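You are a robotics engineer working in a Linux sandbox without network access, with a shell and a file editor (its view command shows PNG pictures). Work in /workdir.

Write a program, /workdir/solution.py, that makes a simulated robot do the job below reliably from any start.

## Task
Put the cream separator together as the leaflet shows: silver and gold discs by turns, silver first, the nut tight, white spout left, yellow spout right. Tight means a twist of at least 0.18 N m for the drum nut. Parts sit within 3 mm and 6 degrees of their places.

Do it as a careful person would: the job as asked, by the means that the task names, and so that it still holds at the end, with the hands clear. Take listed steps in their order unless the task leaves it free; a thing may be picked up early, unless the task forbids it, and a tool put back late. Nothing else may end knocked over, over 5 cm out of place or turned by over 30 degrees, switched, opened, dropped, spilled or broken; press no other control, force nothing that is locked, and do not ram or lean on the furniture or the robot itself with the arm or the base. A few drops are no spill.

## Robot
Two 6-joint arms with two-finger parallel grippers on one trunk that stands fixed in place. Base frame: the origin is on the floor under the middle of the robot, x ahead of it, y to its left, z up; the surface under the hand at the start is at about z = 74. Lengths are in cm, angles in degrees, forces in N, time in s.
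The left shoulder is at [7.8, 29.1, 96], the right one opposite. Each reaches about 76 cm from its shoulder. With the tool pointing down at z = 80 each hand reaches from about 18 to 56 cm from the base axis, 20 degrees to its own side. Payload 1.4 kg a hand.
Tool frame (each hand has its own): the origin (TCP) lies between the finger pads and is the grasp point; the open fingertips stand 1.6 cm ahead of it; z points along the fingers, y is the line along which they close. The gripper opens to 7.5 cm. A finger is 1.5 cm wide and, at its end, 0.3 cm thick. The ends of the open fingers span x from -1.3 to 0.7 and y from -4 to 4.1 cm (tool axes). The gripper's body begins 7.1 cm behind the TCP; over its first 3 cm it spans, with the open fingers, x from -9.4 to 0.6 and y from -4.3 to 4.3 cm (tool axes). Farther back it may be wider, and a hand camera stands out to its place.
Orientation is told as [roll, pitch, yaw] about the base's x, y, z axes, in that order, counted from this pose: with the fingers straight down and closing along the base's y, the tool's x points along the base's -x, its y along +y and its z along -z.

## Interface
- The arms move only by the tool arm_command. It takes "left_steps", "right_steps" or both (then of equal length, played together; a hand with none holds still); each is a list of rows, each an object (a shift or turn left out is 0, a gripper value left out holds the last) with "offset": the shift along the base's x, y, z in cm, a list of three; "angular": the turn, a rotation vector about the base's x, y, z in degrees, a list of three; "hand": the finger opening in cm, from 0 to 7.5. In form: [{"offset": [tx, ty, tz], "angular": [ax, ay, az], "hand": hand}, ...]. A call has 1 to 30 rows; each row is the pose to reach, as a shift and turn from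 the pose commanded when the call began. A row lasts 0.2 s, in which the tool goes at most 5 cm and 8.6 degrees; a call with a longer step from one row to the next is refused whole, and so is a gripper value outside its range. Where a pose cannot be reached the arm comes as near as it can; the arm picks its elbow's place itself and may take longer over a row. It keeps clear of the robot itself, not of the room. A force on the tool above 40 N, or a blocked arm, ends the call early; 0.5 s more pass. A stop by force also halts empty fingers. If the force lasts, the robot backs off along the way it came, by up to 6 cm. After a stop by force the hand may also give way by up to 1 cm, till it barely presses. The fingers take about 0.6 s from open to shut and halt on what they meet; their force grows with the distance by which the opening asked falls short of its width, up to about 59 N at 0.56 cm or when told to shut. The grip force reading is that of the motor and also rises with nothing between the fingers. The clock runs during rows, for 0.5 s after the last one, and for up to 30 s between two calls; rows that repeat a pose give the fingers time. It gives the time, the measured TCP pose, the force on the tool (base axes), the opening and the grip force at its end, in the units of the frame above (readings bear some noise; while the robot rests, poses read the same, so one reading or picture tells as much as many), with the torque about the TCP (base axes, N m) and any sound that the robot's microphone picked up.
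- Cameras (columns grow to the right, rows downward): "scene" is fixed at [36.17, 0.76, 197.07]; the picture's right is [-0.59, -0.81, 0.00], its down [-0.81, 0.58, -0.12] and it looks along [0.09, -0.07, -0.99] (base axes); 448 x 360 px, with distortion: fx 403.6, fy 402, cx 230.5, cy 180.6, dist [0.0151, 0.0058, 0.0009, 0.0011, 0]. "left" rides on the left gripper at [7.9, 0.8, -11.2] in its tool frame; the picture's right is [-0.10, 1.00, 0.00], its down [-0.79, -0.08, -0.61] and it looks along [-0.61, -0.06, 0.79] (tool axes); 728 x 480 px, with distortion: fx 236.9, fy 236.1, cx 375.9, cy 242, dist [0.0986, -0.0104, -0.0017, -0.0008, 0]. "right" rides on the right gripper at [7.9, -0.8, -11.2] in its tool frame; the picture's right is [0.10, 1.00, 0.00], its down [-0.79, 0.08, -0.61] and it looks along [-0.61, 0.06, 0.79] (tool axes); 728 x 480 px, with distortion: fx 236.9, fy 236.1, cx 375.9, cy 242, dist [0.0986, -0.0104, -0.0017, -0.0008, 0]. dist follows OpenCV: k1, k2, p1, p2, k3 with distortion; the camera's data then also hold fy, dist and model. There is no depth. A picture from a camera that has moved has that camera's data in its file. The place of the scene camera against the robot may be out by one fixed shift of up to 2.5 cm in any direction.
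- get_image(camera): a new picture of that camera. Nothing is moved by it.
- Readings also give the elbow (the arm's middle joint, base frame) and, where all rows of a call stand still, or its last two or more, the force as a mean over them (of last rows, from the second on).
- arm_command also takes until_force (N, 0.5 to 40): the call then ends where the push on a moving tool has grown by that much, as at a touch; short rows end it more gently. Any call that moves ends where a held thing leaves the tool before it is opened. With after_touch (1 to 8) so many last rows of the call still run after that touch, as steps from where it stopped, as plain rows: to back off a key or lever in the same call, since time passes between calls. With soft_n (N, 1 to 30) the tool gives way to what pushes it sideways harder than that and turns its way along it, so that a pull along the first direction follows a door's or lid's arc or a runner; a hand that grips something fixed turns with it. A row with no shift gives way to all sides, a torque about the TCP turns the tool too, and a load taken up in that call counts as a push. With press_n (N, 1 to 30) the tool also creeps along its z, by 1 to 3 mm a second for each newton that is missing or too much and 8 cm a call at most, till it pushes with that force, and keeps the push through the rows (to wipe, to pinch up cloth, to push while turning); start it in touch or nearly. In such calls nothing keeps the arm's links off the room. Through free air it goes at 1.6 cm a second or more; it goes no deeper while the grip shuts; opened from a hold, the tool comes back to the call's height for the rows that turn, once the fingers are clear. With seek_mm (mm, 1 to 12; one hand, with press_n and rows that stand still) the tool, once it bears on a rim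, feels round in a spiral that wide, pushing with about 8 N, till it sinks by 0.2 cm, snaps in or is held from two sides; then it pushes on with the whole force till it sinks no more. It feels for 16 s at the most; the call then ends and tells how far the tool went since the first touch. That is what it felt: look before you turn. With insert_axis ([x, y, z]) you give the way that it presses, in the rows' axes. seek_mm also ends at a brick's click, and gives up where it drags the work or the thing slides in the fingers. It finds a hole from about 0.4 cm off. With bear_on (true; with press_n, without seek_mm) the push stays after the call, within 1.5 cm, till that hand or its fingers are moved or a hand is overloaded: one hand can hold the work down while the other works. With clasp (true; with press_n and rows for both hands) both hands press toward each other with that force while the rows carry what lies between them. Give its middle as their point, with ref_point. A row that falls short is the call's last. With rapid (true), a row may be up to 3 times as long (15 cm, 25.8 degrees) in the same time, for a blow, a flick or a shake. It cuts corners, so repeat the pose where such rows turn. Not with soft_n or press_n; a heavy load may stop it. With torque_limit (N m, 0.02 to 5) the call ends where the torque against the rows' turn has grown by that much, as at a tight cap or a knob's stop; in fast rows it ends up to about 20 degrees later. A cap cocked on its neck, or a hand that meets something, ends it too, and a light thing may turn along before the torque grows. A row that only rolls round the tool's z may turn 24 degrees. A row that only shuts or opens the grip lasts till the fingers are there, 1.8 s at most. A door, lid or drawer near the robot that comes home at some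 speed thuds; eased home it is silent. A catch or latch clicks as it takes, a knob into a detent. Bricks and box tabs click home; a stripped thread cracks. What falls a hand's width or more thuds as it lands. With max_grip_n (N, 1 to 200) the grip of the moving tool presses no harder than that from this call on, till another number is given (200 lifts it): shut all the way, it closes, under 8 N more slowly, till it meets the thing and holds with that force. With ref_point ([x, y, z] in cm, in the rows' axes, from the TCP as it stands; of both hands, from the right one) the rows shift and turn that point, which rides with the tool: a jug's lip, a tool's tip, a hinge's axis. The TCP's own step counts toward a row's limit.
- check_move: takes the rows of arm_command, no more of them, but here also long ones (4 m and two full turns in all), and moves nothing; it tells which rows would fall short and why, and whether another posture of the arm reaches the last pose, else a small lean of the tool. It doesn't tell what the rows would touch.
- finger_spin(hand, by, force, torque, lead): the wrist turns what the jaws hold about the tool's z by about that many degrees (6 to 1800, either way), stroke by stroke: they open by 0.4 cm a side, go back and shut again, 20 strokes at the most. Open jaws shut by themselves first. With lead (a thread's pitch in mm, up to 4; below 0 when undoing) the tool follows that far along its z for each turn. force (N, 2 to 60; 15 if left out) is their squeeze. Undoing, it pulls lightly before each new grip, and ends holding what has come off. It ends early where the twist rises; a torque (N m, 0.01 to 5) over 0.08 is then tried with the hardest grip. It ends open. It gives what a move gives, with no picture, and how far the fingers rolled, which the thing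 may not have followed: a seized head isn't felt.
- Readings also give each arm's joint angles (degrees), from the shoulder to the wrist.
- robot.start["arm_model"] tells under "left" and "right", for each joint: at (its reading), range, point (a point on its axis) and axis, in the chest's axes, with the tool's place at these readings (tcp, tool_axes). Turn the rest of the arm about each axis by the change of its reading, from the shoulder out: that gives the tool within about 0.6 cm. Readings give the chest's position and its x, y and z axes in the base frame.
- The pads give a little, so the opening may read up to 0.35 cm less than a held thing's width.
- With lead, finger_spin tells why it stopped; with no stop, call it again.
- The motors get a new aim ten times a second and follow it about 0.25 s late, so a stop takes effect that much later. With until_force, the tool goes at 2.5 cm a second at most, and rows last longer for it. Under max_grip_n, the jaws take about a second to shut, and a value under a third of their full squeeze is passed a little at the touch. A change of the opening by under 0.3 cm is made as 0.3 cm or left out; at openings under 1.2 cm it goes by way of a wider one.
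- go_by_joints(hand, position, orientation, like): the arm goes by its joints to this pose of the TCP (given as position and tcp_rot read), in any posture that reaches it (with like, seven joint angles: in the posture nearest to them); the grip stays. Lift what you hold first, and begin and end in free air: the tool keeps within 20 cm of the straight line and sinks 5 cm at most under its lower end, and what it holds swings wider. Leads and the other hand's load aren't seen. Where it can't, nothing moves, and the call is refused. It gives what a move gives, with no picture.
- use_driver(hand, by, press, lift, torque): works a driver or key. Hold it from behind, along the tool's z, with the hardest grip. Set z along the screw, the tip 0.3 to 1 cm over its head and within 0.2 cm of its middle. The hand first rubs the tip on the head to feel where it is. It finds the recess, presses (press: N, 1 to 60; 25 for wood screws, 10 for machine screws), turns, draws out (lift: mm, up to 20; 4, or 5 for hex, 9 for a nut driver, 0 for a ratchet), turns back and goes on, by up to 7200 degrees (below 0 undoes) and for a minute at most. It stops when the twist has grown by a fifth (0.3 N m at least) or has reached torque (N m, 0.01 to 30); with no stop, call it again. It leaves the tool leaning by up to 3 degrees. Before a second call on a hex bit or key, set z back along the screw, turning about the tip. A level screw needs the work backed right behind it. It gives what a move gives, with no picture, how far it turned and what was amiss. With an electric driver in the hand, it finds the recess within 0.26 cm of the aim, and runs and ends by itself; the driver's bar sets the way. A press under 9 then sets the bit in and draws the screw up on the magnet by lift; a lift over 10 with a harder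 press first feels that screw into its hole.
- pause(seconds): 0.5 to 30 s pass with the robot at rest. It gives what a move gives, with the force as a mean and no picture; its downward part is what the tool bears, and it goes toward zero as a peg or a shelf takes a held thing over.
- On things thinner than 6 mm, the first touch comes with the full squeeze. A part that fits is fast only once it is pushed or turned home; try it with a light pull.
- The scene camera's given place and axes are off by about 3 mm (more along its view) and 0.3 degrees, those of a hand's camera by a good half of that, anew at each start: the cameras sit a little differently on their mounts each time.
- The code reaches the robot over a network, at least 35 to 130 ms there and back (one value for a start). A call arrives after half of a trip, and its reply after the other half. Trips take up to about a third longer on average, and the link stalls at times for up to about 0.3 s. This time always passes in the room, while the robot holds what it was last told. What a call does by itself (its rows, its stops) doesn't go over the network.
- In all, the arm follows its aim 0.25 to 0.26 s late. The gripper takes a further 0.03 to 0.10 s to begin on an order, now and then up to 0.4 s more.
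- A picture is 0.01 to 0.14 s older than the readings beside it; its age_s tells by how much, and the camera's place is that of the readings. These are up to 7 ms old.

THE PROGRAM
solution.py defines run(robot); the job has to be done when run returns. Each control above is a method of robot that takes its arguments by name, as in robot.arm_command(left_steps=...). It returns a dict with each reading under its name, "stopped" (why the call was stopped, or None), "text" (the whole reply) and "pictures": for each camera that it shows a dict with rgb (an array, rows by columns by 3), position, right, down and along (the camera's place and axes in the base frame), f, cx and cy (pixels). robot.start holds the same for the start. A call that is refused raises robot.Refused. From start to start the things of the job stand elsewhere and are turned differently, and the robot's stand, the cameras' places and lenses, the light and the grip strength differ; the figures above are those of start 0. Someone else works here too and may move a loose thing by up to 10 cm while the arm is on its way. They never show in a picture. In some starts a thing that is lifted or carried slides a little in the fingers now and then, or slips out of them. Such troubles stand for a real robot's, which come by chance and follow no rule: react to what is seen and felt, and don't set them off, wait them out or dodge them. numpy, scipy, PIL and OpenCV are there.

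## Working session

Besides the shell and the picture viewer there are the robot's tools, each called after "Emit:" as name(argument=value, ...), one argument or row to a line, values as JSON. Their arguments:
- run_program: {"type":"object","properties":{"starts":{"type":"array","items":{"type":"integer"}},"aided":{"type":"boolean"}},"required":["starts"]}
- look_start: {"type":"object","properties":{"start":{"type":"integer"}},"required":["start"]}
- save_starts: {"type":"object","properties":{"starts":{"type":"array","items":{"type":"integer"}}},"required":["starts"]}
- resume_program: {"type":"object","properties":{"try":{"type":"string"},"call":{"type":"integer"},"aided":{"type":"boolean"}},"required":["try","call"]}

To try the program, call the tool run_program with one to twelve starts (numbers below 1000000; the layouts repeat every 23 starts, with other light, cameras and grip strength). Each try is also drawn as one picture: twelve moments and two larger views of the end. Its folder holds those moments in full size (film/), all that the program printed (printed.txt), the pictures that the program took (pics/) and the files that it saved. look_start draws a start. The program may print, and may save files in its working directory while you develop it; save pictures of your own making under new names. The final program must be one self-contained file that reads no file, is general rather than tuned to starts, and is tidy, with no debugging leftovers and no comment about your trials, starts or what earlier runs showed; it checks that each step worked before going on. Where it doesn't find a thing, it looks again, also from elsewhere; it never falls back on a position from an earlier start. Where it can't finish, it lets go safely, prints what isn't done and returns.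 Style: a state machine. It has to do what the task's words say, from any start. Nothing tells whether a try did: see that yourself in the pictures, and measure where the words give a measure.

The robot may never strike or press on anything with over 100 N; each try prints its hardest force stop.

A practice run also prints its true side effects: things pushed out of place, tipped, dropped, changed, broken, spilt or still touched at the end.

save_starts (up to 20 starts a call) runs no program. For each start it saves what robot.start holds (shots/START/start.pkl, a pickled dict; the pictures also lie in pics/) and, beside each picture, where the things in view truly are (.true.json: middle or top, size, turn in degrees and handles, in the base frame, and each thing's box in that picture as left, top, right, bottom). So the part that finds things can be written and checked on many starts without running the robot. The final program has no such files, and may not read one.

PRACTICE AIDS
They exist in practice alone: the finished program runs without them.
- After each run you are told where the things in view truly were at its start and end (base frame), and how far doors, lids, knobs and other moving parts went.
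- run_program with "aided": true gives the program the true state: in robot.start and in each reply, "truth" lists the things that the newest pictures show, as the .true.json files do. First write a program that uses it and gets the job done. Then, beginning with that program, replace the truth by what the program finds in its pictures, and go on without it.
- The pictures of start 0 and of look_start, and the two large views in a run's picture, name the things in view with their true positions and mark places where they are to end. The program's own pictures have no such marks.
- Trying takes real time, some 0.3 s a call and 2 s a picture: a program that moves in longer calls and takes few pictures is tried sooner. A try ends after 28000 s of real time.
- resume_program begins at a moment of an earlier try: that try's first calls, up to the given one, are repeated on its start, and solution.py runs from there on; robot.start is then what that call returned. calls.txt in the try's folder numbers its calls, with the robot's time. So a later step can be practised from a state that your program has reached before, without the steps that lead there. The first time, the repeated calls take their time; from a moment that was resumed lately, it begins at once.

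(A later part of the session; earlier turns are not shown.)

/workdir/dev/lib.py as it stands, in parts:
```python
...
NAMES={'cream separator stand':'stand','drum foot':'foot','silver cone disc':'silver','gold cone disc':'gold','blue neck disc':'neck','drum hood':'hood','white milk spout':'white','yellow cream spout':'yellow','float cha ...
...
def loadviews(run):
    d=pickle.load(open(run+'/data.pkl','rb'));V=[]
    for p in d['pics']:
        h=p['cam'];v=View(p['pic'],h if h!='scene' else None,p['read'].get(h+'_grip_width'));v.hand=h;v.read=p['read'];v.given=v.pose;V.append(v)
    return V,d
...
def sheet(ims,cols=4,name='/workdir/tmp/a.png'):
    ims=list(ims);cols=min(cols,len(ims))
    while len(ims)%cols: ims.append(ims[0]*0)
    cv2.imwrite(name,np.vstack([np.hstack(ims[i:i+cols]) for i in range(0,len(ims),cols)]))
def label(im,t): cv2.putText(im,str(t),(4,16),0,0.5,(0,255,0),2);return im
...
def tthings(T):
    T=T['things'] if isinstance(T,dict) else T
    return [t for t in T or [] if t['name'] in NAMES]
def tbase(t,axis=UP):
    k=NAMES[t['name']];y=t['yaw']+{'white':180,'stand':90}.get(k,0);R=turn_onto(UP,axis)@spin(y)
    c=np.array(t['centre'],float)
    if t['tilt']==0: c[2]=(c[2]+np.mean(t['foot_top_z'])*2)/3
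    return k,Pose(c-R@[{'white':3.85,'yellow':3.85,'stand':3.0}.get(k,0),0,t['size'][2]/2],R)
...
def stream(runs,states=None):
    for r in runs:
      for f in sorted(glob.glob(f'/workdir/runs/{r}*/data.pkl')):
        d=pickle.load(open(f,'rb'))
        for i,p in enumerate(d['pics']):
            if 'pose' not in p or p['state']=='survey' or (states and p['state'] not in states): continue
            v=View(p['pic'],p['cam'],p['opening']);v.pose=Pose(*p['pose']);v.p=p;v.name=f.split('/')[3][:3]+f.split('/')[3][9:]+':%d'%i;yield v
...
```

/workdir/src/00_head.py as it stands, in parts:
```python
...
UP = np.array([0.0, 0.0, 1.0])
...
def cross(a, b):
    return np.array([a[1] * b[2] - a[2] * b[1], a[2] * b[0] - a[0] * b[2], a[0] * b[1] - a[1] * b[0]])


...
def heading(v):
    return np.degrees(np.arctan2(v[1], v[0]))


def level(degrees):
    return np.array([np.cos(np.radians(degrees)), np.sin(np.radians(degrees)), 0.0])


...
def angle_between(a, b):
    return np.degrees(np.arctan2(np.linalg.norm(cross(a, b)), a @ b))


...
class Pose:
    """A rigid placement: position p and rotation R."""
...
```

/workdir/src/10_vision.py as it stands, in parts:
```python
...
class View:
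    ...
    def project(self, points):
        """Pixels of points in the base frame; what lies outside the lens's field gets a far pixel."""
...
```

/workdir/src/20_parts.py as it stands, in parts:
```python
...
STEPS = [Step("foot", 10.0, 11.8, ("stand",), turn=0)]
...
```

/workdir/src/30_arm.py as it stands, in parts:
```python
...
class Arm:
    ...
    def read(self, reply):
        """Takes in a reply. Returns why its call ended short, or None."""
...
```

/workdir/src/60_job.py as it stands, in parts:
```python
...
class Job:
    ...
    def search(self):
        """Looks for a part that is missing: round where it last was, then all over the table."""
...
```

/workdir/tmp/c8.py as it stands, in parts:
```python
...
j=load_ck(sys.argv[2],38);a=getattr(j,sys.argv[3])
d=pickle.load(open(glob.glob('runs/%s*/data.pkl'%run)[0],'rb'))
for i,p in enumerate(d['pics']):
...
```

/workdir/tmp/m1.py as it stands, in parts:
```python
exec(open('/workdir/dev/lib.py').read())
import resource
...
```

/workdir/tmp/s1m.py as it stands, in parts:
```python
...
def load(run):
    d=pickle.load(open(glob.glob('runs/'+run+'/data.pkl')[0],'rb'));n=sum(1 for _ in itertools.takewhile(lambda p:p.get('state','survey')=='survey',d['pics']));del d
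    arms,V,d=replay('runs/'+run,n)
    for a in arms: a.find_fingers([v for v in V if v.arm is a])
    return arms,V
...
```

Emit:
run_program(
  starts=[49,9,12,14,16,20],
  aided=true,
)

```text
start 49: the program ran to its end; ended at 1618 s after 994 calls; force stops 0; side effects: none; picture: runs/043_start49/film.png
truly, at the start (base frame, cm): cream separator stand middle [56.7, -6.2, 79.9], turned 159.0 degrees; drum foot middle [39.9, 16.0, 79.6], turned 163.0 degrees; silver cone disc middle [47.5, 33.1, 76.9], turned -91.0 degrees; gold cone disc middle [39.0, 42.0, 76.9], turned -91.0 degrees; silver cone disc middle [63.9, 13.5, 76.9], turned -91.0 degrees; gold cone disc middle [56.2, 33.0, 76.9], turned -91.0 degrees; silver cone disc middle [56.4, 41.7, 76.9], turned -91.0 degrees; gold cone disc middle [47.3, 24.4, 76.9], turned -91.0 degrees; silver cone disc middle [64.1, 22.5, 76.9], turned -91.0 degrees; gold cone disc middle [47.7, 41.8, 76.9], turned -91.0 degrees; silver cone disc middle [56.0, 24.3, 76.9], turned -91.0 degrees; blue neck disc middle [38.6, 24.6, 76.2], turned -91.0 degrees; drum hood middle [52.5, 12.7, 78.4], turned 179.0 degrees; white milk spout middle [38.5, -49.2, 77.6], turned -90.0 degrees; yellow cream spout middle [50.5, -32.3, 77.1], turned -90.0 degrees; float chamber middle [73.6, -33.4, 76.6], turned -9.0 degrees
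truly, at the end (base frame, cm): cream separator stand middle [40.2, -9.8, 79.9], turned -91.0 degrees; drum foot middle [37.2, -9.7, 88.8], turned 84.0 degrees; drum hood middle [37.2, -9.7, 88.6], turned -159.0 degrees; white milk spout middle [37.2, -5.9, 87.8], turned -91.0 degrees; yellow cream spout middle [37.1, -13.6, 92.2], turned -90.0 degrees; float chamber middle [36.9, -9.8, 95.8], turned 40.0 degrees; milk tank middle [36.9, -9.9, 101.3], turned 179.0 degrees; milk stopper middle [36.9, -9.9, 103.5], turned -40.0 degrees; drum nut middle [37.2, -9.7, 92.9], turned 71.0 degrees; spout drying board middle [52.0, -41.0, 75.6], turned -90.0 degrees; disc drying board middle [51.2, 27.3, 76.1], turned -91.0 degrees
stand at [37.08 -9.9  74.13] -0.14 goal [37. -9.] strokes 5
carry: the left arm was stopped on its way: stopped in row 6 (left hand): the held thing left the tool; the commanded pose is now the measured one
refound hood [52.69  7.59 74.59] [-0.01 -0.21  0.98] from [50.32  3.59 85.68]
pick: the left arm was stopped: stopped in row 1 (left hand): the held thing left the tool; the commanded pose is now the measured one
refound nut [33.64 35.44 74.82] [-0.4   0.01  0.92] from [34.22 35.33 77.89]
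tight 18 strokes, free 0.04, twist 0.40, h 18.20
carry: the right arm was stopped on its way: stopped in row 4 (right hand): the held thing left the tool; the commanded pose is now the measured one
refound bowl [ 57.24 -49.87  74.69] [-0. -0.  1.] from [ 57.46 -45.35  83.27]
The cream separator is put together.
calls 994 pics 217 cpu 168

start 9: the program ran to its end; ended at 1444 s after 864 calls; force stops 0; side effects: none; picture: runs/043_start9/film.png
truly, at the start (base frame, cm): cream separator stand middle [52.1, -11.9, 79.9], turned 1.0 degrees; drum foot middle [30.1, 11.3, 79.6], turned -46.0 degrees; silver cone disc middle [41.1, 32.6, 76.9], turned -89.0 degrees; gold cone disc middle [32.3, 41.3, 76.9], turned -89.0 degrees; silver cone disc middle [58.1, 13.5, 76.9], turned -89.0 degrees; gold cone disc middle [49.8, 32.7, 76.9], turned -89.0 degrees; silver cone disc middle [49.7, 41.4, 76.9], turned -89.0 degrees; gold cone disc middle [41.2, 23.9, 76.9], turned -89.0 degrees; silver cone disc middle [58.0, 22.5, 76.9], turned -89.0 degrees; gold cone disc middle [41.0, 41.3, 76.9], turned -89.0 degrees; silver cone disc middle [49.9, 24.0, 76.9], turned -89.0 degrees; blue neck disc middle [32.5, 23.9, 76.2], turned -89.0 degrees; drum hood middle [47.6, 16.5, 78.4], turned -1.0 degrees; white milk spout middle [31.3, -53.7, 77.6], turned -93.0 degrees; yellow cream spout middle [45.5, -37.4, 77.1], turned -90.0 degrees; float chamber middle [65.2, -36.8, 76.8], turned 92.0 degrees
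truly, at the end (base frame, cm): cream separator stand middle [37.0, -10.0, 79.9], turned -89.0 degrees; drum foot middle [34.0, -10.0, 88.8], turned -94.0 degrees; drum hood middle [34.0, -10.1, 88.6], turned -47.0 degrees; white milk spout middle [33.9, -6.3, 87.8], turned -91.0 degrees; yellow cream spout middle [33.8, -14.0, 92.2], turned -90.0 degrees; float chamber middle [33.7, -10.3, 95.8], turned 136.0 degrees; red float middle [33.9, -10.2, 96.1], turned -55.0 degrees; milk tank middle [33.7, -10.3, 101.3], turned -159.0 degrees; milk stopper middle [33.6, -10.4, 103.5], turned -30.0 degrees; drum nut middle [34.0, -10.0, 92.9], turned -140.0 degrees; spout drying board middle [47.0, -46.0, 75.6], turned -90.0 degrees; disc drying board middle [44.9, 26.9, 76.1], turned -89.0 degrees
stand at [34.09 -9.63 74.35] -0.33 goal [34. -9.] strokes 5
tight 18 strokes, free 0.05, twist 0.41, h 18.20
The cream separator is put together.
calls 864 pics 185 cpu 143

start 12: the program ran to its end; ended at 1602 s after 878 calls; force stops 0; side effects: none; picture: runs/043_start12/film.png
truly, at the start (base frame, cm): cream separator stand middle [53.9, -6.2, 79.9], turned -118.0 degrees; drum foot middle [36.7, 12.4, 79.6], turned -151.0 degrees; silver cone disc middle [45.8, 36.5, 76.9], turned -86.0 degrees; gold cone disc middle [36.6, 44.7, 76.9], turned -86.0 degrees; silver cone disc middle [63.8, 18.3, 76.9], turned -86.0 degrees; gold cone disc middle [54.5, 37.1, 76.9], turned -86.0 degrees; silver cone disc middle [54.0, 45.8, 76.9], turned -86.0 degrees; gold cone disc middle [46.4, 27.9, 76.9], turned -86.0 degrees; silver cone disc middle [63.2, 27.3, 76.9], turned -86.0 degrees; gold cone disc middle [45.3, 45.2, 76.9], turned -86.0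 degrees; silver cone disc middle [55.0, 28.4, 76.9], turned -86.0 degrees; blue neck disc middle [32.7, 24.9, 76.1], turned -171.0 degrees; drum hood middle [52.8, 17.6, 78.4], turned -86.0 degrees; white milk spout middle [39.5, -50.3, 77.6], turned -90.0 degrees; yellow cream spout middle [51.5, -33.5, 77.1], turned -90.0 degrees; float chamber middle [69.9, -28.0, 76.8], turned 174.0 degrees
truly, at the end (base frame, cm): cream separator stand middle [40.1, -8.3, 79.9], turned -88.0 degrees; drum foot middle [37.1, -8.4, 88.8], turned 177.0 degrees; drum hood middle [37.1, -8.5, 88.6], turned -131.0 degrees; white milk spout middle [37.0, -4.6, 87.8], turned -90.0 degrees; yellow cream spout middle [37.0, -12.3, 92.2], turned -89.0 degrees; float chamber middle [36.9, -8.4, 95.8], turned -153.0 degrees; red float middle [36.9, -8.3, 96.1], turned -98.0 degrees; milk tank middle [74.7, -51.0, 78.9], turned -96.0 degrees; milk stopper middle [40.0, -36.2, 80.2], turned -90.0 degrees; drum nut middle [37.1, -8.4, 92.9], turned -72.0 degrees; spout drying board middle [53.0, -42.2, 75.6], turned -90.0 degrees; disc drying board middle [50.0, 31.0, 76.1], turned -86.0 degrees
stand at [36.76 -8.22 74.01] 0.02 goal [37. -9.] strokes 4
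tight 18 strokes, free 0.04, twist 0.42, h 18.20
choose: the bowl can't be gripped where it was seen
refound bowl [ 73.9  -51.08  74.4 ] [0.13 0.01 0.99] from [ 73.88 -51.15  74.48]
choose: the bowl can't be gripped where it was seen
refound bowl [ 73.86 -51.13  74.42] [0.13 0.   0.99] from [ 73.89 -51.13  74.51]
choose: the bowl can't be gripped where it was seen
refound bowl [ 73.76 -51.07  74.5 ] [0.14 0.01 0.99] from [ 73.85 -51.1   74.47]
choose: the bowl can't be gripped where it was seen
refound bowl [ 73.81 -51.09  74.52] [0.14 0.01 0.99] from [ 73.92 -51.01  74.47]
choose: the bowl can't be gripped where it was seen
refound bowl [ 73.73 -51.15  74.54] [0.13 0.   0.99] from [ 73.9  -51.06  74.51]
choose: the bowl can't be gripped where it was seen
refound bowl [ 73.73 -51.13  74.57] [0.14 0.01 0.99] from [ 73.89 -51.08  74.48]
choose: the bowl can't be gripped where it was seen
refound bowl [ 73.81 -51.07  74.58] [0.13 0.   0.99] from [ 73.88 -51.1   74.49]
choose: the bowl can't be gripped where it was seen
Not done: bowl, plug
calls 878 pics 207 cpu 258

start 14: the program ran to its end; ended at 1479 s after 859 calls; force stops 0; side effects: none; picture: runs/043_start14/film.png
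truly, at the start (base frame, cm): cream separator stand middle [53.9, 0.1, 79.9], turned -63.0 degrees; drum foot middle [27.7, 17.3, 79.6], turned 143.0 degrees; silver cone disc middle [40.7, 38.8, 76.9], turned -90.0 degrees; gold cone disc middle [32.0, 47.5, 76.9], turned -90.0 degrees; silver cone disc middle [57.5, 19.5, 76.9], turned -90.0 degrees; gold cone disc middle [49.4, 38.8, 76.9], turned -90.0 degrees; silver cone disc middle [49.4, 47.5, 76.9], turned -90.0 degrees; gold cone disc middle [40.7, 30.1, 76.9], turned -90.0 degrees; silver cone disc middle [57.5, 28.5, 76.9], turned -90.0 degrees; gold cone disc middle [40.7, 47.5, 76.9], turned -90.0 degrees; silver cone disc middle [49.4, 30.1, 76.9], turned -90.0 degrees; blue neck disc middle [27.6, 30.7, 76.2], turned -18.0 degrees; drum hood middle [47.9, 18.5, 78.4], turned -157.0 degrees; white milk spout middle [34.9, -44.0, 77.6], turned -90.0 degrees; yellow cream spout middle [50.5, -27.1, 77.1], turned -87.0 degrees; float chamber middle [66.8, -28.0, 76.8], turned 167.0 degrees
truly, at the end (base frame, cm): cream separator stand middle [37.5, -6.2, 79.9], turned -88.0 degrees; drum foot middle [34.5, -6.3, 88.8], turned 87.0 degrees; drum hood middle [34.5, -6.3, 88.6], turned 169.0 degrees; white milk spout middle [34.2, -2.5, 87.8], turned -88.0 degrees; yellow cream spout middle [34.6, -10.3, 92.2], turned -87.0 degrees; float chamber middle [34.4, -6.6, 95.8], turned -160.0 degrees; milk tank middle [34.4, -6.5, 101.3], turned -120.0 degrees; milk stopper middle [34.3, -6.5, 103.5], turned -48.0 degrees; drum nut middle [34.5, -6.3, 92.9], turned 60.0 degrees; disc drying board middle [44.5, 33.0, 76.1], turned -90.0 degrees; spout drying board middle [48.4, -35.9, 75.6], turned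 -90.0 degrees
stand at [34.41 -5.92 74.18] 1.78 goal [34.  -5.5] strokes 4
tight 18 strokes, free 0.04, twist 0.48, h 18.20
The cream separator is put together.
calls 859 pics 181 cpu 157

start 16: the program ran to its end; ended at 1464 s after 892 calls; force stops 0; side effects: none; picture: runs/043_start16/film.png
truly, at the start (base frame, cm): cream separator stand middle [56.6, -3.0, 79.9], turned -88.0 degrees; drum foot middle [34.4, 16.0, 79.6], turned 17.0 degrees; silver cone disc middle [46.2, 37.1, 76.9], turned -102.0 degrees; gold cone disc middle [39.5, 47.4, 76.9], turned -102.0 degrees; silver cone disc middle [58.8, 14.8, 76.9], turned -102.0 degrees; gold cone disc middle [54.8, 35.4, 76.9], turned -102.0 degrees; silver cone disc middle [56.5, 43.9, 76.9], turned -102.0 degrees; gold cone disc middle [44.5, 28.6, 76.9], turned -102.0 degrees; silver cone disc middle [60.6, 23.6, 76.9], turned -102.0 degrees; gold cone disc middle [48.0, 45.6, 76.9], turned -102.0 degrees; silver cone disc middle [53.0, 26.8, 76.9], turned -102.0 degrees; blue neck disc middle [30.7, 30.8, 76.1], turned -2.0 degrees; drum hood middle [49.7, 17.4, 78.4], turned 123.0 degrees; white milk spout middle [30.1, -50.2, 77.6], turned 92.0 degrees; yellow cream spout middle [46.1, -27.6, 77.1], turned -93.0 degrees; float chamber middle [61.2, -28.4, 76.8], turned -173.0 degrees
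truly, at the end (base frame, cm): cream separator stand middle [37.3, -5.3, 79.9], turned -89.0 degrees; drum foot middle [34.3, -5.3, 88.8], turned -4.0 degrees; drum hood middle [34.3, -5.4, 88.6], turned 78.0 degrees; white milk spout middle [34.3, -1.6, 87.8], turned -90.0 degrees; yellow cream spout middle [34.1, -9.4, 92.2], turned -90.0 degrees; float chamber middle [34.1, -5.6, 95.8], turned -134.0 degrees; red float middle [34.1, -5.6, 96.1], turned -33.0 degrees; milk tank middle [34.1, -5.7, 101.3], turned -126.0 degrees; milk stopper middle [34.0, -5.7, 103.5], turned -55.0 degrees; drum nut middle [34.3, -5.3, 92.9], turned -32.0 degrees; spout drying board middle [47.1, -36.3, 75.6], turned -93.0 degrees; disc drying board middle [48.8, 30.7, 76.1], turned -102.0 degrees
stand at [34.27 -5.11 74.25] -0.65 goal [34.  -4.5] strokes 5
tight 18 strokes, free 0.05, twist 0.46, h 18.20
The cream separator is put together.
calls 892 pics 188 cpu 154

start 20: the program ran to its end; ended at 1451 s after 882 calls; force stops 0; side effects: none; picture: runs/043_start20/film.png
truly, at the start (base frame, cm): cream separator stand middle [53.3, -12.2, 79.9], turned -62.0 degrees; drum foot middle [37.8, 11.1, 79.6], turned 95.0 degrees; silver cone disc middle [43.5, 28.2, 76.9], turned -97.0 degrees; gold cone disc middle [35.9, 37.8, 76.9], turned -97.0 degrees; silver cone disc middle [57.9, 7.0, 76.9], turned -97.0 degrees; gold cone disc middle [52.2, 27.1, 76.9], turned -97.0 degrees; silver cone disc middle [53.2, 35.8, 76.9], turned -97.0 degrees; gold cone disc middle [42.5, 19.5, 76.9], turned -97.0 degrees; silver cone disc middle [59.0, 16.0, 76.9], turned -97.0 degrees; gold cone disc middle [44.6, 36.8, 76.9], turned -97.0 degrees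; silver cone disc middle [51.1, 18.5, 76.9], turned -97.0 degrees; blue neck disc middle [28.5, 17.1, 76.2], turned -103.0 degrees; drum hood middle [48.3, 5.4, 78.4], turned 92.0 degrees; white milk spout middle [33.5, -54.2, 77.6], turned -90.0 degrees; yellow cream spout middle [45.5, -37.4, 77.1], turned -90.0 degrees; float chamber middle [61.1, -34.4, 76.8], turned -144.0 degrees
truly, at the end (base frame, cm): cream separator stand middle [37.1, -8.8, 79.9], turned -86.0 degrees; drum foot middle [34.1, -9.0, 88.8], turned 89.0 degrees; drum hood middle [34.1, -9.0, 88.6], turned 69.0 degrees; white milk spout middle [34.0, -5.1, 87.8], turned -89.0 degrees; yellow cream spout middle [34.2, -12.9, 92.2], turned -88.0 degrees; float chamber middle [33.9, -9.1, 95.8], turned -103.0 degrees; red float middle [33.9, -9.0, 96.1], turned 80.0 degrees; milk tank middle [33.8, -9.2, 101.3], turned -53.0 degrees; milk stopper middle [33.8, -9.3, 103.5], turned -29.0 degrees; drum nut middle [34.1, -9.0, 92.9], turned -65.0 degrees; spout drying board middle [47.0, -46.0, 75.6], turned -90.0 degrees; disc drying board middle [46.6, 22.0, 76.1], turned -97.0 degrees
stand at [33.69 -9.19 74.24] 1.65 goal [34. -9.] strokes 5
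tight 18 strokes, free 0.03, twist 0.48, h 18.21
MISSED plug 0
The cream separator is put together.
calls 882 pics 194 cpu 147
```

```bash
cd /workdir; export OMP_NUM_THREADS=1 OPENBLAS_NUM_THREADS=1; cat > tmp/b1.py <<'E'
exec(open('/workdir/dev/lib.py').read())
import re
for f in sorted(sum([glob.glob('runs/%s*/data.pkl'%r) for r in sys.argv[1:]],[])):
    d=pickle.load(open(f,'rb'));print(f);L=open(f.replace('data.pkl','log.txt')).read().split('\n')
    axis=None
    for p in d['pics']:
        T={NAMES[t['name']]:t for t in tthings(p['truth'])}
        if p.get('n',0)<14: 
            if 'stand' in T: axis=tbase(T['stand'])[1].p
            continue
        if 'hood' in T: axis=tbase(T['hood'])[1].p
        elif 'stand' in T: axis=tbase(T['stand'])[1].p
        if p['state'] not in('centre','check'): continue
        k=p['held'][0] if p['held'] else STEPS[p['n']-2].kind
        if k not in T or k in('nut',): continue
        P=tbase(T[k])[1];out=level(heading(axis-[6,30 if p['cam']=='left' else -30,0]));B=np.array([out,cross(UP,out)])
        l=[x for x in L if x.startswith('%d '%p['call']) and('lowered' in x or 'placed' in x)]
        s=np.array([float(x) for x in re.search(r'\[(.*?)\]',l[0]).group(1).split()]) if l else np.zeros(3)
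        print('  %-8s%-7s%s tilt %2.0f true(out,left)'%(k,p['state'],p['cam'][0],angle_between(-UP,p['tool'][1][:,2])),B@(P.p-axis),'lean',T[k]['tilt'],'seen',B@s)
E
python3 tmp/b1.py 043_start9 043_start16 043_start20; python3 - <<'E'
import pickle
d=pickle.load(open('/workdir/runs/043_start9/data.pkl','rb'))
t=d['pics'][-1]['truth'];print(t if not isinstance(t,dict) else t['things'][:2])
E
```

```text
runs/043_start16/data.pkl
  white   centre r tilt 16 true(out,left) [-0.11  0.03] lean 0 seen [-0.08  0.  ]
  white   check  r tilt 16 true(out,left) [-0.11  0.03] lean 0 seen [-0.12 -0.04]
  white   check  r tilt 40 true(out,left) [-0.11  0.03] lean 0 seen [-0.13 -0.03]
  yellow  centre r tilt 15 true(out,left) [-0.18  0.09] lean 0 seen [-0.15  0.06]
  yellow  centre r tilt 15 true(out,left) [-0.18  0.09] lean 0 seen [-0.15  0.04]
  yellow  centre r tilt 15 true(out,left) [0.03 0.04] lean 0 seen [0.02 0.02]
  yellow  check  r tilt 15 true(out,left) [0.03 0.04] lean 0 seen [ 0.03 -0.03]
  yellow  check  r tilt 40 true(out,left) [0.03 0.04] lean 0 seen [ 0.02 -0.01]
  chamber centre r tilt 25 true(out,left) [0. 0.] lean 0 seen [-0.02 -0.09]
  chamber check  r tilt 25 true(out,left) [ 0.08 -0.07] lean 0 seen [-0.   -0.05]
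runs/043_start20/data.pkl
  white   centre r tilt 15 true(out,left) [-0.06 -0.02] lean 0 seen [-0.08 -0.  ]
  white   check  r tilt 15 true(out,left) [0.   0.06] lean 0 seen [-0.01  0.02]
  white   check  r tilt 40 true(out,left) [0.   0.06] lean 0 seen [-0.04  0.04]
  yellow  centre r tilt 14 true(out,left) [-0.06 -0.02] lean 0 seen [-0.13 -0.04]
  yellow  centre r tilt 15 true(out,left) [ 0.08 -0.  ] lean 0 seen [ 0.01 -0.02]
  yellow  check  r tilt 14 true(out,left) [ 0.08 -0.  ] lean 0 seen [0. 0.]
  yellow  check  r tilt 40 true(out,left) [ 0.08 -0.  ] lean 0 seen [ 0.05 -0.04]
  chamber centre r tilt 24 true(out,left) [-0.06 -0.08] lean 0 seen [-0.04 -0.05]
  chamber check  r tilt 25 true(out,left) [-0.06 -0.08] lean 0 seen [-0.04 -0.1 ]
  float   centre r tilt 14 true(out,left) [0. 0.] lean 1 seen [ 0.02 -0.03]
  float   check  r tilt 14 true(out,left) [ 0.08 -0.06] lean 0 seen [-0.06 -0.  ]
runs/043_start9/data.pkl
  white   centre r tilt 16 true(out,left) [-0.03  0.08] lean 0 seen [-0.04 -0.02]
  white   check  r tilt 16 true(out,left) [-0.03  0.08] lean 0 seen [-0.03 -0.03]
  white   check  r tilt 40 true(out,left) [-0.03  0.08] lean 0 seen [-0.02 -0.01]
  yellow  centre r tilt 16 true(out,left) [-0.11  0.02] lean 0 seen [-0.09  0.01]
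  yellow  check  r tilt 16 true(out,left) [-0.11  0.02] lean 0 seen [-0.02  0.02]
  yellow  check  r tilt 40 true(out,left) [-0.11  0.02] lean 0 seen [-0.01 -0.1 ]
  chamber centre r tilt 40 true(out,left) [-0.16  0.12] lean 0 seen [-0.08  0.02]
  chamber check  r tilt 40 true(out,left) [-0.16  0.12] lean 0 seen [-0.08  0.01]
[{'name': 'cream separator stand', 'centre': [37.0, -10.0, 79.9], 'size': [15.0, 21.0, 11.8], 'yaw': -89.0, 'tilt': 0, 'foot_top_z': [74.0, 85.8]}, {'name': 'drum foot', 'centre': [34.0, -10.0, 88.8], 'size': [6.7, 6.7, 9.7], 'yaw': -94.0, 'tilt': 0, 'foot_top_z': [84.0, 93.7]}, {'name': 'silver cone disc', 'centre': [34.0, -10.0, 85.9], 'size': [5.5, 5.5, 1.7], 'yaw': -155.0, 'tilt': 0, 'foot_top_z': [85.1, 86.8]}, {'name': 'gold cone disc', 'centre': [34.0, -10.1, 86.3], 'size': [5.5, 5.5, 1.7], 'yaw': 173.0, 'tilt': 0, 'foot_top_z': [85.5, 87.2]}, {'name': 'silver cone disc', 'centre': [34.1, -10.1, 89.1], 'size': [5.5, 5.5, 1.7], 'yaw': -116.0, 'tilt': 0, 'foot_top_z': [88.2, 89.9]}, {'name': 'gold cone disc', 'centre': [34.0, -10.1, 88.7], 'size': [5.5, 5.5, 1.7], 'yaw': -160.0, 'tilt': 0, 'foot_top_z': [87.8, 89.5]}, {'name': 'silver cone disc', 'centre': [34.0, -10.1, 87.5], 'size': [5.5, 5.5, 1.7], 'yaw': -166.0, 'tilt': 0, 'foot_top_z': [86.6, 88.3]}, {'name': 'gold cone disc', 'centre': [34.0, -10.0, 87.1], 'size': [5.5, 5.5, 1.7], 'yaw': -137.0, 'tilt': 0, 'foot_top_z': [86.3, 88.0]}, {'name': 'silver cone disc', 'centre': [34.0, -10.1, 88.3], 'size': [5.5, 5.5, 1.7], 'yaw': -146.0, 'tilt': 0, 'foot_top_z': [87.4, 89.1]}, {'name': 'gold cone disc', 'centre': [34.0, -10.1, 87.9], 'size': [5.5, 5.5, 1.7], 'yaw': -166.0, 'tilt': 0, 'foot_top_z': [87.0, 88.7]}, {'name': 'silver cone disc', 'centre': [34.0, -10.1, 86.7], 'size': [5.5, 5.5, 1.7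], 'yaw': 174.0, 'tilt': 0, 'foot_top_z': [85.9, 87.6]}, {'name': 'blue neck disc', 'centre': [34.1, -10.0, 90.1], 'size': [5.5, 5.5, 2.8], 'yaw': -116.0, 'tilt': 0, 'foot_top_z': [88.6, 91.5]}, {'name': 'drum hood', 'centre': [34.0, -10.1, 88.6], 'size': [6.5, 6.5, 7.2], 'yaw': -47.0, 'tilt': 0, 'foot_top_z': [85.0, 92.2]}, {'name': 'white milk spout', 'centre': [33.9, -6.3, 87.8], 'size': [19.3, 11.6, 5.6], 'yaw': -91.0, 'tilt': 0, 'foot_top_z': [85.0, 90.6]}, {'name': 'yellow cream spout', 'centre': [33.8, -14.0, 92.2], 'size': [19.3, 11.6, 4.6], 'yaw': -90.0, 'tilt': 0, 'foot_top_z': [89.9, 94.5]}, {'name': 'float chamber', 'centre': [33.7, -10.3, 95.8], 'size': [11.7, 11.7, 4.0], 'yaw': 136.0, 'tilt': 0, 'foot_top_z': [93.8, 97.8]}]
```

```bash
cd /workdir; export OMP_NUM_THREADS=1 OPENBLAS_NUM_THREADS=1; cat > tmp/b2.py <<'E'
exec(open('/workdir/dev/lib.py').read())
for f in sorted(sum([glob.glob('runs/%s*/data.pkl'%r) for r in sys.argv[1:]],[])):
    d=pickle.load(open(f,'rb'));print(f);last=None
    for p in d['pics']:
        if p.get('n',0)<16: continue
        T={NAMES[t['name']]:t for t in tthings(p['truth'])}
        s=' '.join('%s %s'%(k,T[k]['centre'][:2]) for k in('stand','foot','white','yellow','chamber','float','bowl','plug') if k in T and (abs(T[k]['centre'][2])>79.8))
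        if s!=last: print(p['call'],p['state'],p['held'] and p['held'][0],s)
        last=s
E
python3 tmp/b2.py 043_start9 043_start16; awk '/pick bowl/{f=1} f' runs/043_start9/log.txt | cut -c1-150 | head -60
```

```text
runs/043_start16/data.pkl
762 check None stand [37.3, -5.3] foot [34.3, -5.3] white [34.3, -1.6] yellow [34.3, -9.2]
781 line_up chamber stand [37.3, -5.3] foot [34.3, -5.3] white [34.3, -1.6] yellow [34.3, -9.2] chamber [34.2, -5.3]
787 centre chamber stand [37.3, -5.3] foot [34.3, -5.3] white [34.3, -1.6] yellow [34.3, -9.2] chamber [34.3, -5.4]
791 check None stand [37.3, -5.3] foot [34.3, -5.3] white [34.3, -1.6] yellow [34.3, -9.2] chamber [34.4, -5.4]
885 centre plug stand [37.3, -5.3] foot [34.3, -5.3] white [34.3, -1.6] yellow [34.1, -9.4] chamber [34.1, -5.6]
runs/043_start9/data.pkl
740 check None stand [37.0, -10.0] foot [34.0, -10.0] white [34.0, -6.2] yellow [33.9, -14.0]
753 pick chamber stand [37.0, -10.0] foot [34.0, -10.0] white [34.0, -6.2] yellow [33.9, -14.0] chamber [65.1, -36.7]
757 line_up chamber stand [37.0, -10.0] foot [34.0, -10.0] white [34.0, -6.2] yellow [33.9, -14.0] chamber [33.9, -10.3]
763 centre chamber stand [37.0, -10.0] foot [34.0, -10.0] white [34.0, -6.2] yellow [33.8, -14.0] chamber [33.8, -10.1]
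821 centre bowl stand [37.0, -10.0] foot [34.0, -10.0] white [34.0, -6.2] yellow [33.8, -14.0] chamber [33.8, -10.2]
823 centre bowl stand [37.0, -10.0] foot [34.0, -10.0] white [34.0, -6.2] yellow [33.8, -14.0] chamber [33.9, -10.0]
827 check None stand [37.0, -10.0] foot [34.0, -10.0] white [34.0, -6.2] yellow [33.8, -13.9] chamber [33.9, -10.0]
855 centre plug stand [37.0, -10.0] foot [34.0, -10.0] white [34.0, -6.2] yellow [33.8, -13.9] chamber [33.8, -10.1]
857 centre plug stand [37.0, -10.0] foot [34.0, -10.0] white [33.9, -6.3] yellow [33.8, -14.0] chamber [33.7, -10.3]
795 pick bowl right [ 62.08 -60.78  74.6 ] tilt 50.00 
799   seen bowl [ 0.1   0.34 -0.12] m 0.72 lean 0.3
802   seen bowl [0.03 0.02 0.1 ] m 0.72 lean 0.2
803   at grip [-0.03 -0.04  0.02] None
804   width 0.48
807   held m 0.76 w 186 shown 0.56
807   in hand [-0.33 -0.05  0.31] [-0.99 -1.04 -2.16] o 0.48
807 STATE carry 18 pic 170
810 STATE line_up 18 pic 170
811   held m 0.68 w 76 shown 0.46
811   in hand [0.09 0.05 0.03] [-0.31  0.52  0.13] o 0.48
811   stack [-0.12  0.2   0.13] lean 0.6 m 0.67 w 96 [0.14 0.15 0.11]
811   lined [-0.19 -0.19 -0.31] lean 1.29
814 STATE lower 18 pic 171
815   low 24.26 [-0.22 -0.2  24.31] [ 0.9  0.2 -1.5]
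816   low 23.91 [-0.32 -0.23 23.88] [ 0.4  0.7 -1.7]
817   low 23.57 [-0.24 -0.26 23.54] [ 0.6 -1.  -1.6]
818   low 23.22 [-0.22 -0.15 23.28] [ 0.5  1.6 -2.2]
818   felt 0.18
818 STATE centre 18 pic 171
819   held m 0.71 w 76 shown 0.46
819   in hand [-0.02 -0.01  0.01] [ 0.03 -0.12 -0.1 ] o 0.48
819   stack [-0.21  0.32  0.17] lean 0.8 m 0.80 w 66 [0.12 0.13 0.11]
819 lowered bowl [-0.1  -0.19  0.16] proud 0.21 lean 0.5 [ 0.5  1.6 -2.2]
821   held m 0.68 w 76 shown 0.46
821   in hand [-0.  0. -0.] [ 0.   -0.02  0.02] o 0.48
821   stack [-0.09  0.25  0.11] lean 0.5 m 0.74 w 65 [0.12 0.13 0.11]
821 lowered bowl [-0.21 -0.27  0.16] proud 0.17 lean 0.1 [ 0.1  0.  -2.1]
823   held m 0.67 w 76 shown 0.46
823   in hand [-0.    0.01  0.  ] [-0.05 -0.07  0.09] o 0.48
823   stack [-0.02  0.3   0.15] lean 0.7 m 0.80 w 64 [0.12 0.13 0.11]
823 lowered bowl [-0.05 -0.03  0.04] proud 0.09 lean 0.6 [-0.7 -2.  -3.2]
823 STATE let_go 18 pic 174
826 STATE check 19 pic 174
827   stack [-0.11  0.13  0.13] lean 0.5 m 0.75 w 46 [0.15 0.16 0.15]
827 placed bowl [-0.05 -0.05 -0.01] lean 0.5 off 0.0 m 0.71 w 362
827 STATE choose 19 pic 175
827 STATE pick 19 pic 175
827 pick plug right [ 34.22 -40.03  74.83] tilt 35.00 
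831   seen plug [ 1.04 -0.3  -0.34] m 0.62 lean 0.8
833   seen plug [ 0.01 -0.07  0.19] m 0.63 lean 3.0
834   at grip [-0.08  0.01 -0.09] None
835   width 2.26
838   held m 0.81 w 108 shown 0.76
838   in hand [ 0.69  0.1  -0.58] [-0.47  4.29  0.11] o 2.26
838 STATE carry 19 pic 178
841 STATE line_up 19 pic 178
842   held m 0.77 w 106 shown 0.75
842   in hand [-0.1  -0.02  0.05] [ 0.11 -0.98 -0.1 ] o 2.26
842   stack [ 0.    0.12 -0.01] lean 0.7 m 0.73 w 403 [0.05 0.05 0.01]
842   lined [-0.28  0.03 -0.26] lean 1.05
843 STATE lower 19 pic 179
844   low 26.85 [-0.16 -0.14 26.77] [1.5 1.3 1.7]
845   low 26.41 [-0.11 -0.04 26.38] [-0.2  0.4  1.5]
846   low 25.96 [ 0.16  0.05 26.12] [1.6 0.9 0. ]
847   low 25.51 [ 0.19  0.14 25.76] [0.7 1.  1.3]
848   low 25.06 [ 0.13  0.11 25.29] [-0.1  1.4  0.9]
849   low 24.62 [ 0.11  0.09 24.82] [1.  1.1 0.6]
850   low 24.17 [ 0.08  0.09 24.3 ] [1.2 1.3 1. ]
850   felt 0.25
```

```bash
cd /workdir; export OMP_NUM_THREADS=1 OPENBLAS_NUM_THREADS=1; for s in 9 16 20 14; do echo == $s; awk '/pick plug/{f=1} f' runs/043_start$s/log.txt | cut -c1-130 | grep -v STATE | tail -n +6 | grep -v "held m" | tail -32; done
```

```text
== 9
838   in hand [ 0.69  0.1  -0.58] [-0.47  4.29  0.11] o 2.26
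842   in hand [-0.1  -0.02  0.05] [ 0.11 -0.98 -0.1 ] o 2.26
842   stack [ 0.    0.12 -0.01] lean 0.7 m 0.73 w 403 [0.05 0.05 0.01]
842   lined [-0.28  0.03 -0.26] lean 1.05
844   low 26.85 [-0.16 -0.14 26.77] [1.5 1.3 1.7]
845   low 26.41 [-0.11 -0.04 26.38] [-0.2  0.4  1.5]
846   low 25.96 [ 0.16  0.05 26.12] [1.6 0.9 0. ]
847   low 25.51 [ 0.19  0.14 25.76] [0.7 1.  1.3]
848   low 25.06 [ 0.13  0.11 25.29] [-0.1  1.4  0.9]
849   low 24.62 [ 0.11  0.09 24.82] [1.  1.1 0.6]
850   low 24.17 [ 0.08  0.09 24.3 ] [1.2 1.3 1. ]
850   felt 0.25
851   in hand [-0.07 -0.01  0.02] [-0.   -0.51 -0.03] o 2.26
851   stack [-0.22  0.2   0.05] lean 0.7 m 0.75 w 394 [0.04 0.04 0.01]
851 lowered plug [0.23 0.21 0.21] proud 0.22 lean 0.8 [1.2 1.3 1. ]
853   in hand [-0.   -0.   -0.01] [-0.02 -0.17  0.  ] o 2.26
853   stack [-0.02  0.03 -0.01] lean 0.4 m 0.69 w 393 [0.05 0.05 0.01]
853 lowered plug [0.22 0.19 0.23] proud 0.24 lean 0.7 [-1.1 -0.1 -1.6]
855   in hand [-0.04 -0.    0.02] [ 0.06 -0.21 -0.03] o 2.26
855   stack [-0.22  0.13  0.02] lean 0.5 m 0.75 w 394 [0.04 0.04 0.01]
855 lowered plug [0.26 0.23 0.25] proud 0.27 lean 0.7 [1.5 1.1 0.1]
857   in hand [ 0.03 -0.   -0.02] [-0.    0.15 -0.  ] o 2.26
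857   stack [-0.26 -0.26  0.04] lean 0.6 m 0.48 w 391 [0.05 0.05 0.01]
857 lowered plug [0.19 0.14 0.33] proud 0.36 lean 1.9 [ 0.2  0.8 -1.3]
861   stack [-0.17  0.27  0.03] lean 0.7 m 0.74 w 401 [0.06 0.06 0.02]
861 placed plug [ 0.04  0.01 -0.1 ] lean 0.8 off 0.0 m 0.71 w 80
863   stack [-0.09  0.35 -0.02] lean 0.5 m 0.80 w 366 [0.07 0.05 0.02]
863 placed plug [ 0.04 -0.06 -0.01] lean 0.3 off 0.0 m 0.74 w 91
== 16
863   in hand [ 0.28 -0.05 -0.18] [ 0.14  1.43 -0.62] o 2.31
867   in hand [ 0.21  0.09 -0.17] [-0.39  1.11  0.29] o 2.28
867   stack [-0.03  0.12  0.01] lean 0.5 m 0.79 w 401 [0.05 0.05 0.01]
867   lined [-0.5  -0.19 -0.31] lean 1.98
870   in hand [-0.18  0.01  0.11] [-0.05 -1.33  0.03] o 2.28
870   stack [-0.09  0.12 -0.01] lean 0.4 m 0.78 w 398 [0.05 0.05 0.01]
870   lined [ 0.08  0.19 -0.02] lean 1.34
872   low 26.85 [-0.31 -0.16 26.76] [0.8 0.7 1.4]
873   low 26.41 [-0.23 -0.07 26.43] [1.3 1.5 0.9]
874   low 25.96 [ 0.11  0.03 26.11] [1.7 0.9 2.1]
875   low 25.51 [ 0.11  0.1  25.72] [ 0.4  0.9 -0.1]
876   low 25.06 [ 0.13  0.02 25.23] [1.5 1.  0.8]
877   low 24.62 [ 0.06  0.05 24.61] [1.9 0.7 0.7]
878   low 24.17 [ 0.1   0.04 24.18] [1.1 0.5 1. ]
878   felt 0.13
879   in hand [-0.11  0.02  0.07] [-0.06 -0.62  0.08] o 2.28
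879   stack [-0.15  0.24  0.04] lean 0.6 m 0.82 w 391 [0.04 0.04 0.01]
879 lowered plug [0.22 0.15 0.09] proud 0.11 lean 0.7 [1.1 0.5 1. ]
881   in hand [-0.    0.01  0.01] [-0.03  0.06  0.04] o 2.28
881   stack [-0.13  0.18  0.01] lean 0.5 m 0.82 w 391 [0.04 0.04 0.01]
881 lowered plug [0.22 0.15 0.09] proud 0.10 lean 0.4 [-0.9 -0.9 -2.2]
883   in hand [-0.06 -0.    0.05] [ 0.04 -0.28  0.01] o 2.28
883   stack [-0.28  0.12  0.04] lean 0.4 m 0.82 w 390 [0.04 0.04 0.01]
883 lowered plug [0.28 0.2  0.21] proud 0.22 lean 0.8 [1.3 1.9 0.6]
885   in hand [-0.01  0.02  0.01] [-0.14  0.01  0.21] o 2.28
885   stack [-0.43 -0.17  0.03] lean 0.7 m 0.52 w 390 [0.05 0.05 0.01]
885 lowered plug [0.17 0.11 0.3 ] proud 0.34 lean 1.7 [2.  2.  1.9]
889   stack [-0.21  0.08  0.02] lean 0.4 m 0.78 w 407 [0.06 0.06 0.02]
889 placed plug [ 0.02  0.01 -0.01] lean 0.5 off 0.0 m 0.71 w 80
891   stack [-0.04  0.18 -0.04] lean 0.4 m 0.79 w 372 [0.07 0.05 0.02]
891 placed plug [ 0.04 -0.04  0.05] lean 0.3 off 0.0 m 0.74 w 89
== 20
854 lowered plug [-0.12 -0.03  2.33] proud 2.34 lean 0.1 [-1.3 -0.5  8.1]
854 MISSED plug 0
857   in hand [ 0.25 -0.03 -0.15] [ 0.16  1.54 -0.21] o 2.25
857   stack [-0.32  0.12 -0.04] lean 0.7 m 0.79 w 364 [0.06 0.06 0.02]
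857   lined [-0.28 -0.21  0.21] lean 1.91
860   in hand [-0.01 -0.    0.  ] [ 0.01 -0.14 -0.02] o 2.25
860   stack [-0.19  0.07 -0.  ] lean 0.6 m 0.77 w 375 [0.06 0.06 0.02]
860   lined [-0.08 -0.02 -0.05] lean 0.08
862   low 26.85 [-0.15 -0.15 26.79] [ 1.6 -0.1  0.9]
863   low 26.41 [-0.24 -0.11 26.43] [0.6 0.3 0.6]
864   low 25.96 [ 0.11 -0.   26.03] [1.5 1.3 2. ]
865   low 25.51 [ 0.09  0.06 25.59] [1.8 0.6 0.3]
866   low 25.06 [ 0.06  0.05 25.16] [1.1 1.3 0.5]
867   low 24.62 [ 0.09  0.02 24.7 ] [1.6 0.  1. ]
868   low 24.17 [ 0.06  0.06 24.27] [1.5 0.6 0.7]
868   felt 0.22
869   in hand [-0.09 -0.01  0.05] [ 0.09 -0.58 -0.06] o 2.25
869   stack [-0.4   0.17  0.05] lean 0.7 m 0.78 w 392 [0.04 0.04 0.01]
869 lowered plug [0.27 0.08 0.18] proud 0.20 lean 0.9 [1.5 0.6 0.7]
871   in hand [-0.07  0.01  0.04] [-0.06 -0.44  0.04] o 2.25
871   stack [-0.38  0.21 -0.02] lean 0.8 m 0.78 w 392 [0.04 0.05 0.01]
871 lowered plug [0.29 0.15 0.24] proud 0.26 lean 0.8 [-0.3 -0.1 -1.5]
873   in hand [ 0.01  0.02 -0.  ] [-0.17  0.15  0.15] o 2.25
873   stack [-0.38  0.02  0.03] lean 0.7 m 0.78 w 392 [0.04 0.05 0.01]
873 lowered plug [0.26 0.16 0.3 ] proud 0.31 lean 0.7 [1.1 1.1 1. ]
875   in hand [-0.01 -0.02  0.01] [ 0.11 -0.15 -0.09] o 2.25
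875   stack [-0.52 -0.28 -0.  ] lean 1.0 m 0.49 w 391 [0.05 0.05 0.01]
875 lowered plug [0.23 0.06 0.35] proud 0.39 lean 1.9 [ 0.6  0.1 -1.2]
879   stack [-0.21  0.02  0.05] lean 0.7 m 0.76 w 410 [0.06 0.06 0.02]
879 placed plug [ 0.07 -0.07  0.02] lean 0.3 off 0.0 m 0.74 w 81
881   stack [-0.29  0.13 -0.01] lean 0.6 m 0.82 w 369 [0.07 0.05 0.02]
881 placed plug [ 0.04 -0.09  0.1 ] lean 0.6 off 0.0 m 0.71 w 91
== 14
833   in hand [-0.15  0.02  0.08] [ 0.01 -1.36  0.03] o 2.30
837   in hand [ 0.24  0.01 -0.14] [-0.05  1.62 -0.03] o 2.30
837   stack [-0.2   0.1  -0.02] lean 0.6 m 0.82 w 375 [0.05 0.05 0.01]
837   lined [-0.51 -0.35 -0.26] lean 2.48
840   in hand [-0.26  0.    0.19] [ 0.   -1.63  0.04] o 2.30
840   stack [-0.28  0.15 -0.02] lean 0.6 m 0.80 w 374 [0.05 0.06 0.01]
840   lined [ 0.27  0.24 -0.04] lean 1.66
842   in hand [-0.01 -0.    0.01] [ 0.08  0.11 -0.07] o 2.30
842   stack [-0.18  0.13 -0.02] lean 0.6 m 0.80 w 372 [0.05 0.06 0.01]
842   lined [-0.09  0.08 -0.11] lean 0.39
845   low 26.85 [-0.17 -0.14 26.81] [-0.3  0.9  1.1]
846   low 26.41 [-0.1  -0.13 26.43] [0.8 0.6 1.2]
847   low 25.96 [ 0.03  0.01 25.99] [1.1 0.8 0.9]
848   low 25.51 [ 0.04 -0.02 25.51] [0.  0.9 0.8]
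849   low 25.06 [ 0.03 -0.1  25.07] [0.3 1.7 0.8]
850   low 24.62 [ 0.   -0.06 24.61] [-0.1  0.9  0.9]
851   low 24.17 [ 0.01 -0.03 24.14] [1.3 0.7 1.1]
851   felt 0.09
852   in hand [-0.04 -0.    0.04] [-0.01 -0.14  0.07] o 2.30
852   stack [-0.27  0.19  0.03] lean 0.6 m 0.85 w 392 [0.04 0.04 0.01]
852 lowered plug [ 0.11 -0.02  0.03] proud 0.03 lean 0.1 [1.3 0.7 1.1]
856   stack [-0.19  0.05 -0.01] lean 0.5 m 0.82 w 410 [0.06 0.06 0.02]
856 placed plug [ 0.06 -0.05  0.08] lean 0.8 off 0.0 m 0.71 w 83
858   stack [-0.26  0.3  -0.04] lean 0.5 m 0.81 w 366 [0.07 0.05 0.02]
858 placed plug [ 0.05 -0.11 -0.01] lean 0.3 off 0.0 m 0.75 w 89
```

```bash
cd /workdir; export OMP_NUM_THREADS=1 OPENBLAS_NUM_THREADS=1; cat > tmp/p1.py <<'E'
exec(open('/workdir/dev/lib.py').read())
ims=[]
for v in stream(sys.argv[1:]):
    p=v.p
    if p['held'] and p['held'][0]=='plug' and len(ims)<12:
        F=p['fits'][:5];k=int(np.argmax([f[0]+.02*(i==0) for i,f in enumerate(F)]));px=F[k][1]
        c=v.project((Pose(*p['tool'])*Pose(*p['held'][1:]))(UP*5))
        x0,y0=int(c[0])-40,max(int(px[:,1].min())-25,0)
        im=cv2.resize((255*(v.rgb[y0:y0+190,x0:x0+80,::-1]/255.)**.6).astype(np.uint8),None,fx=2.8,fy=2.8,interpolation=cv2.INTER_CUBIC)
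        for u in (px-[x0,y0]+.5)*2.8-.5: cv2.circle(im,(int(u[0]*8),int(u[1]*8)),7,(255,0,255),-1,cv2.LINE_AA,3)
        ims.append(label(im,v.name[3:]+' '+p['state'][:4]));print(v.name,[float(f[0]) for f in F],'tilt %.0f'%angle_between(-UP,p['tool'][1][:,2]))
sheet(ims,6)
E
python3 tmp/p1.py 043_start14 043_start16
```

```text
04314:174 [0.85, 0.85, 0.85, 0.76, 0.6] tilt 34
04314:175 [0.66, 0.67, 0.67, 0.64, 0.64] tilt 33
04314:176 [0.82, 0.72, 0.82, 0.58, 0.58] tilt 35
04314:177 [0.72, 0.72, 0.72, 0.6, 0.6] tilt 33
04314:178 [0.73, 0.73, 0.73, 0.63, 0.63] tilt 33
04316:179 [0.81, 0.66, 0.7, 0.81, 0.76] tilt 36
04316:180 [0.72, 0.73, 0.72, 0.72, 0.62] tilt 35
04316:181 [0.8, 0.71, 0.8, 0.61, 0.61] tilt 37
04316:182 [0.73, 0.73, 0.73, 0.63, 0.53] tilt 36
04316:183 [0.71, 0.73, 0.7, 0.73, 0.5] tilt 36
04316:184 [0.75, 0.75, 0.75, 0.75, 0.59] tilt 36
04316:185 [0.74, 0.75, 0.72, 0.61, 0.6] tilt 36
```

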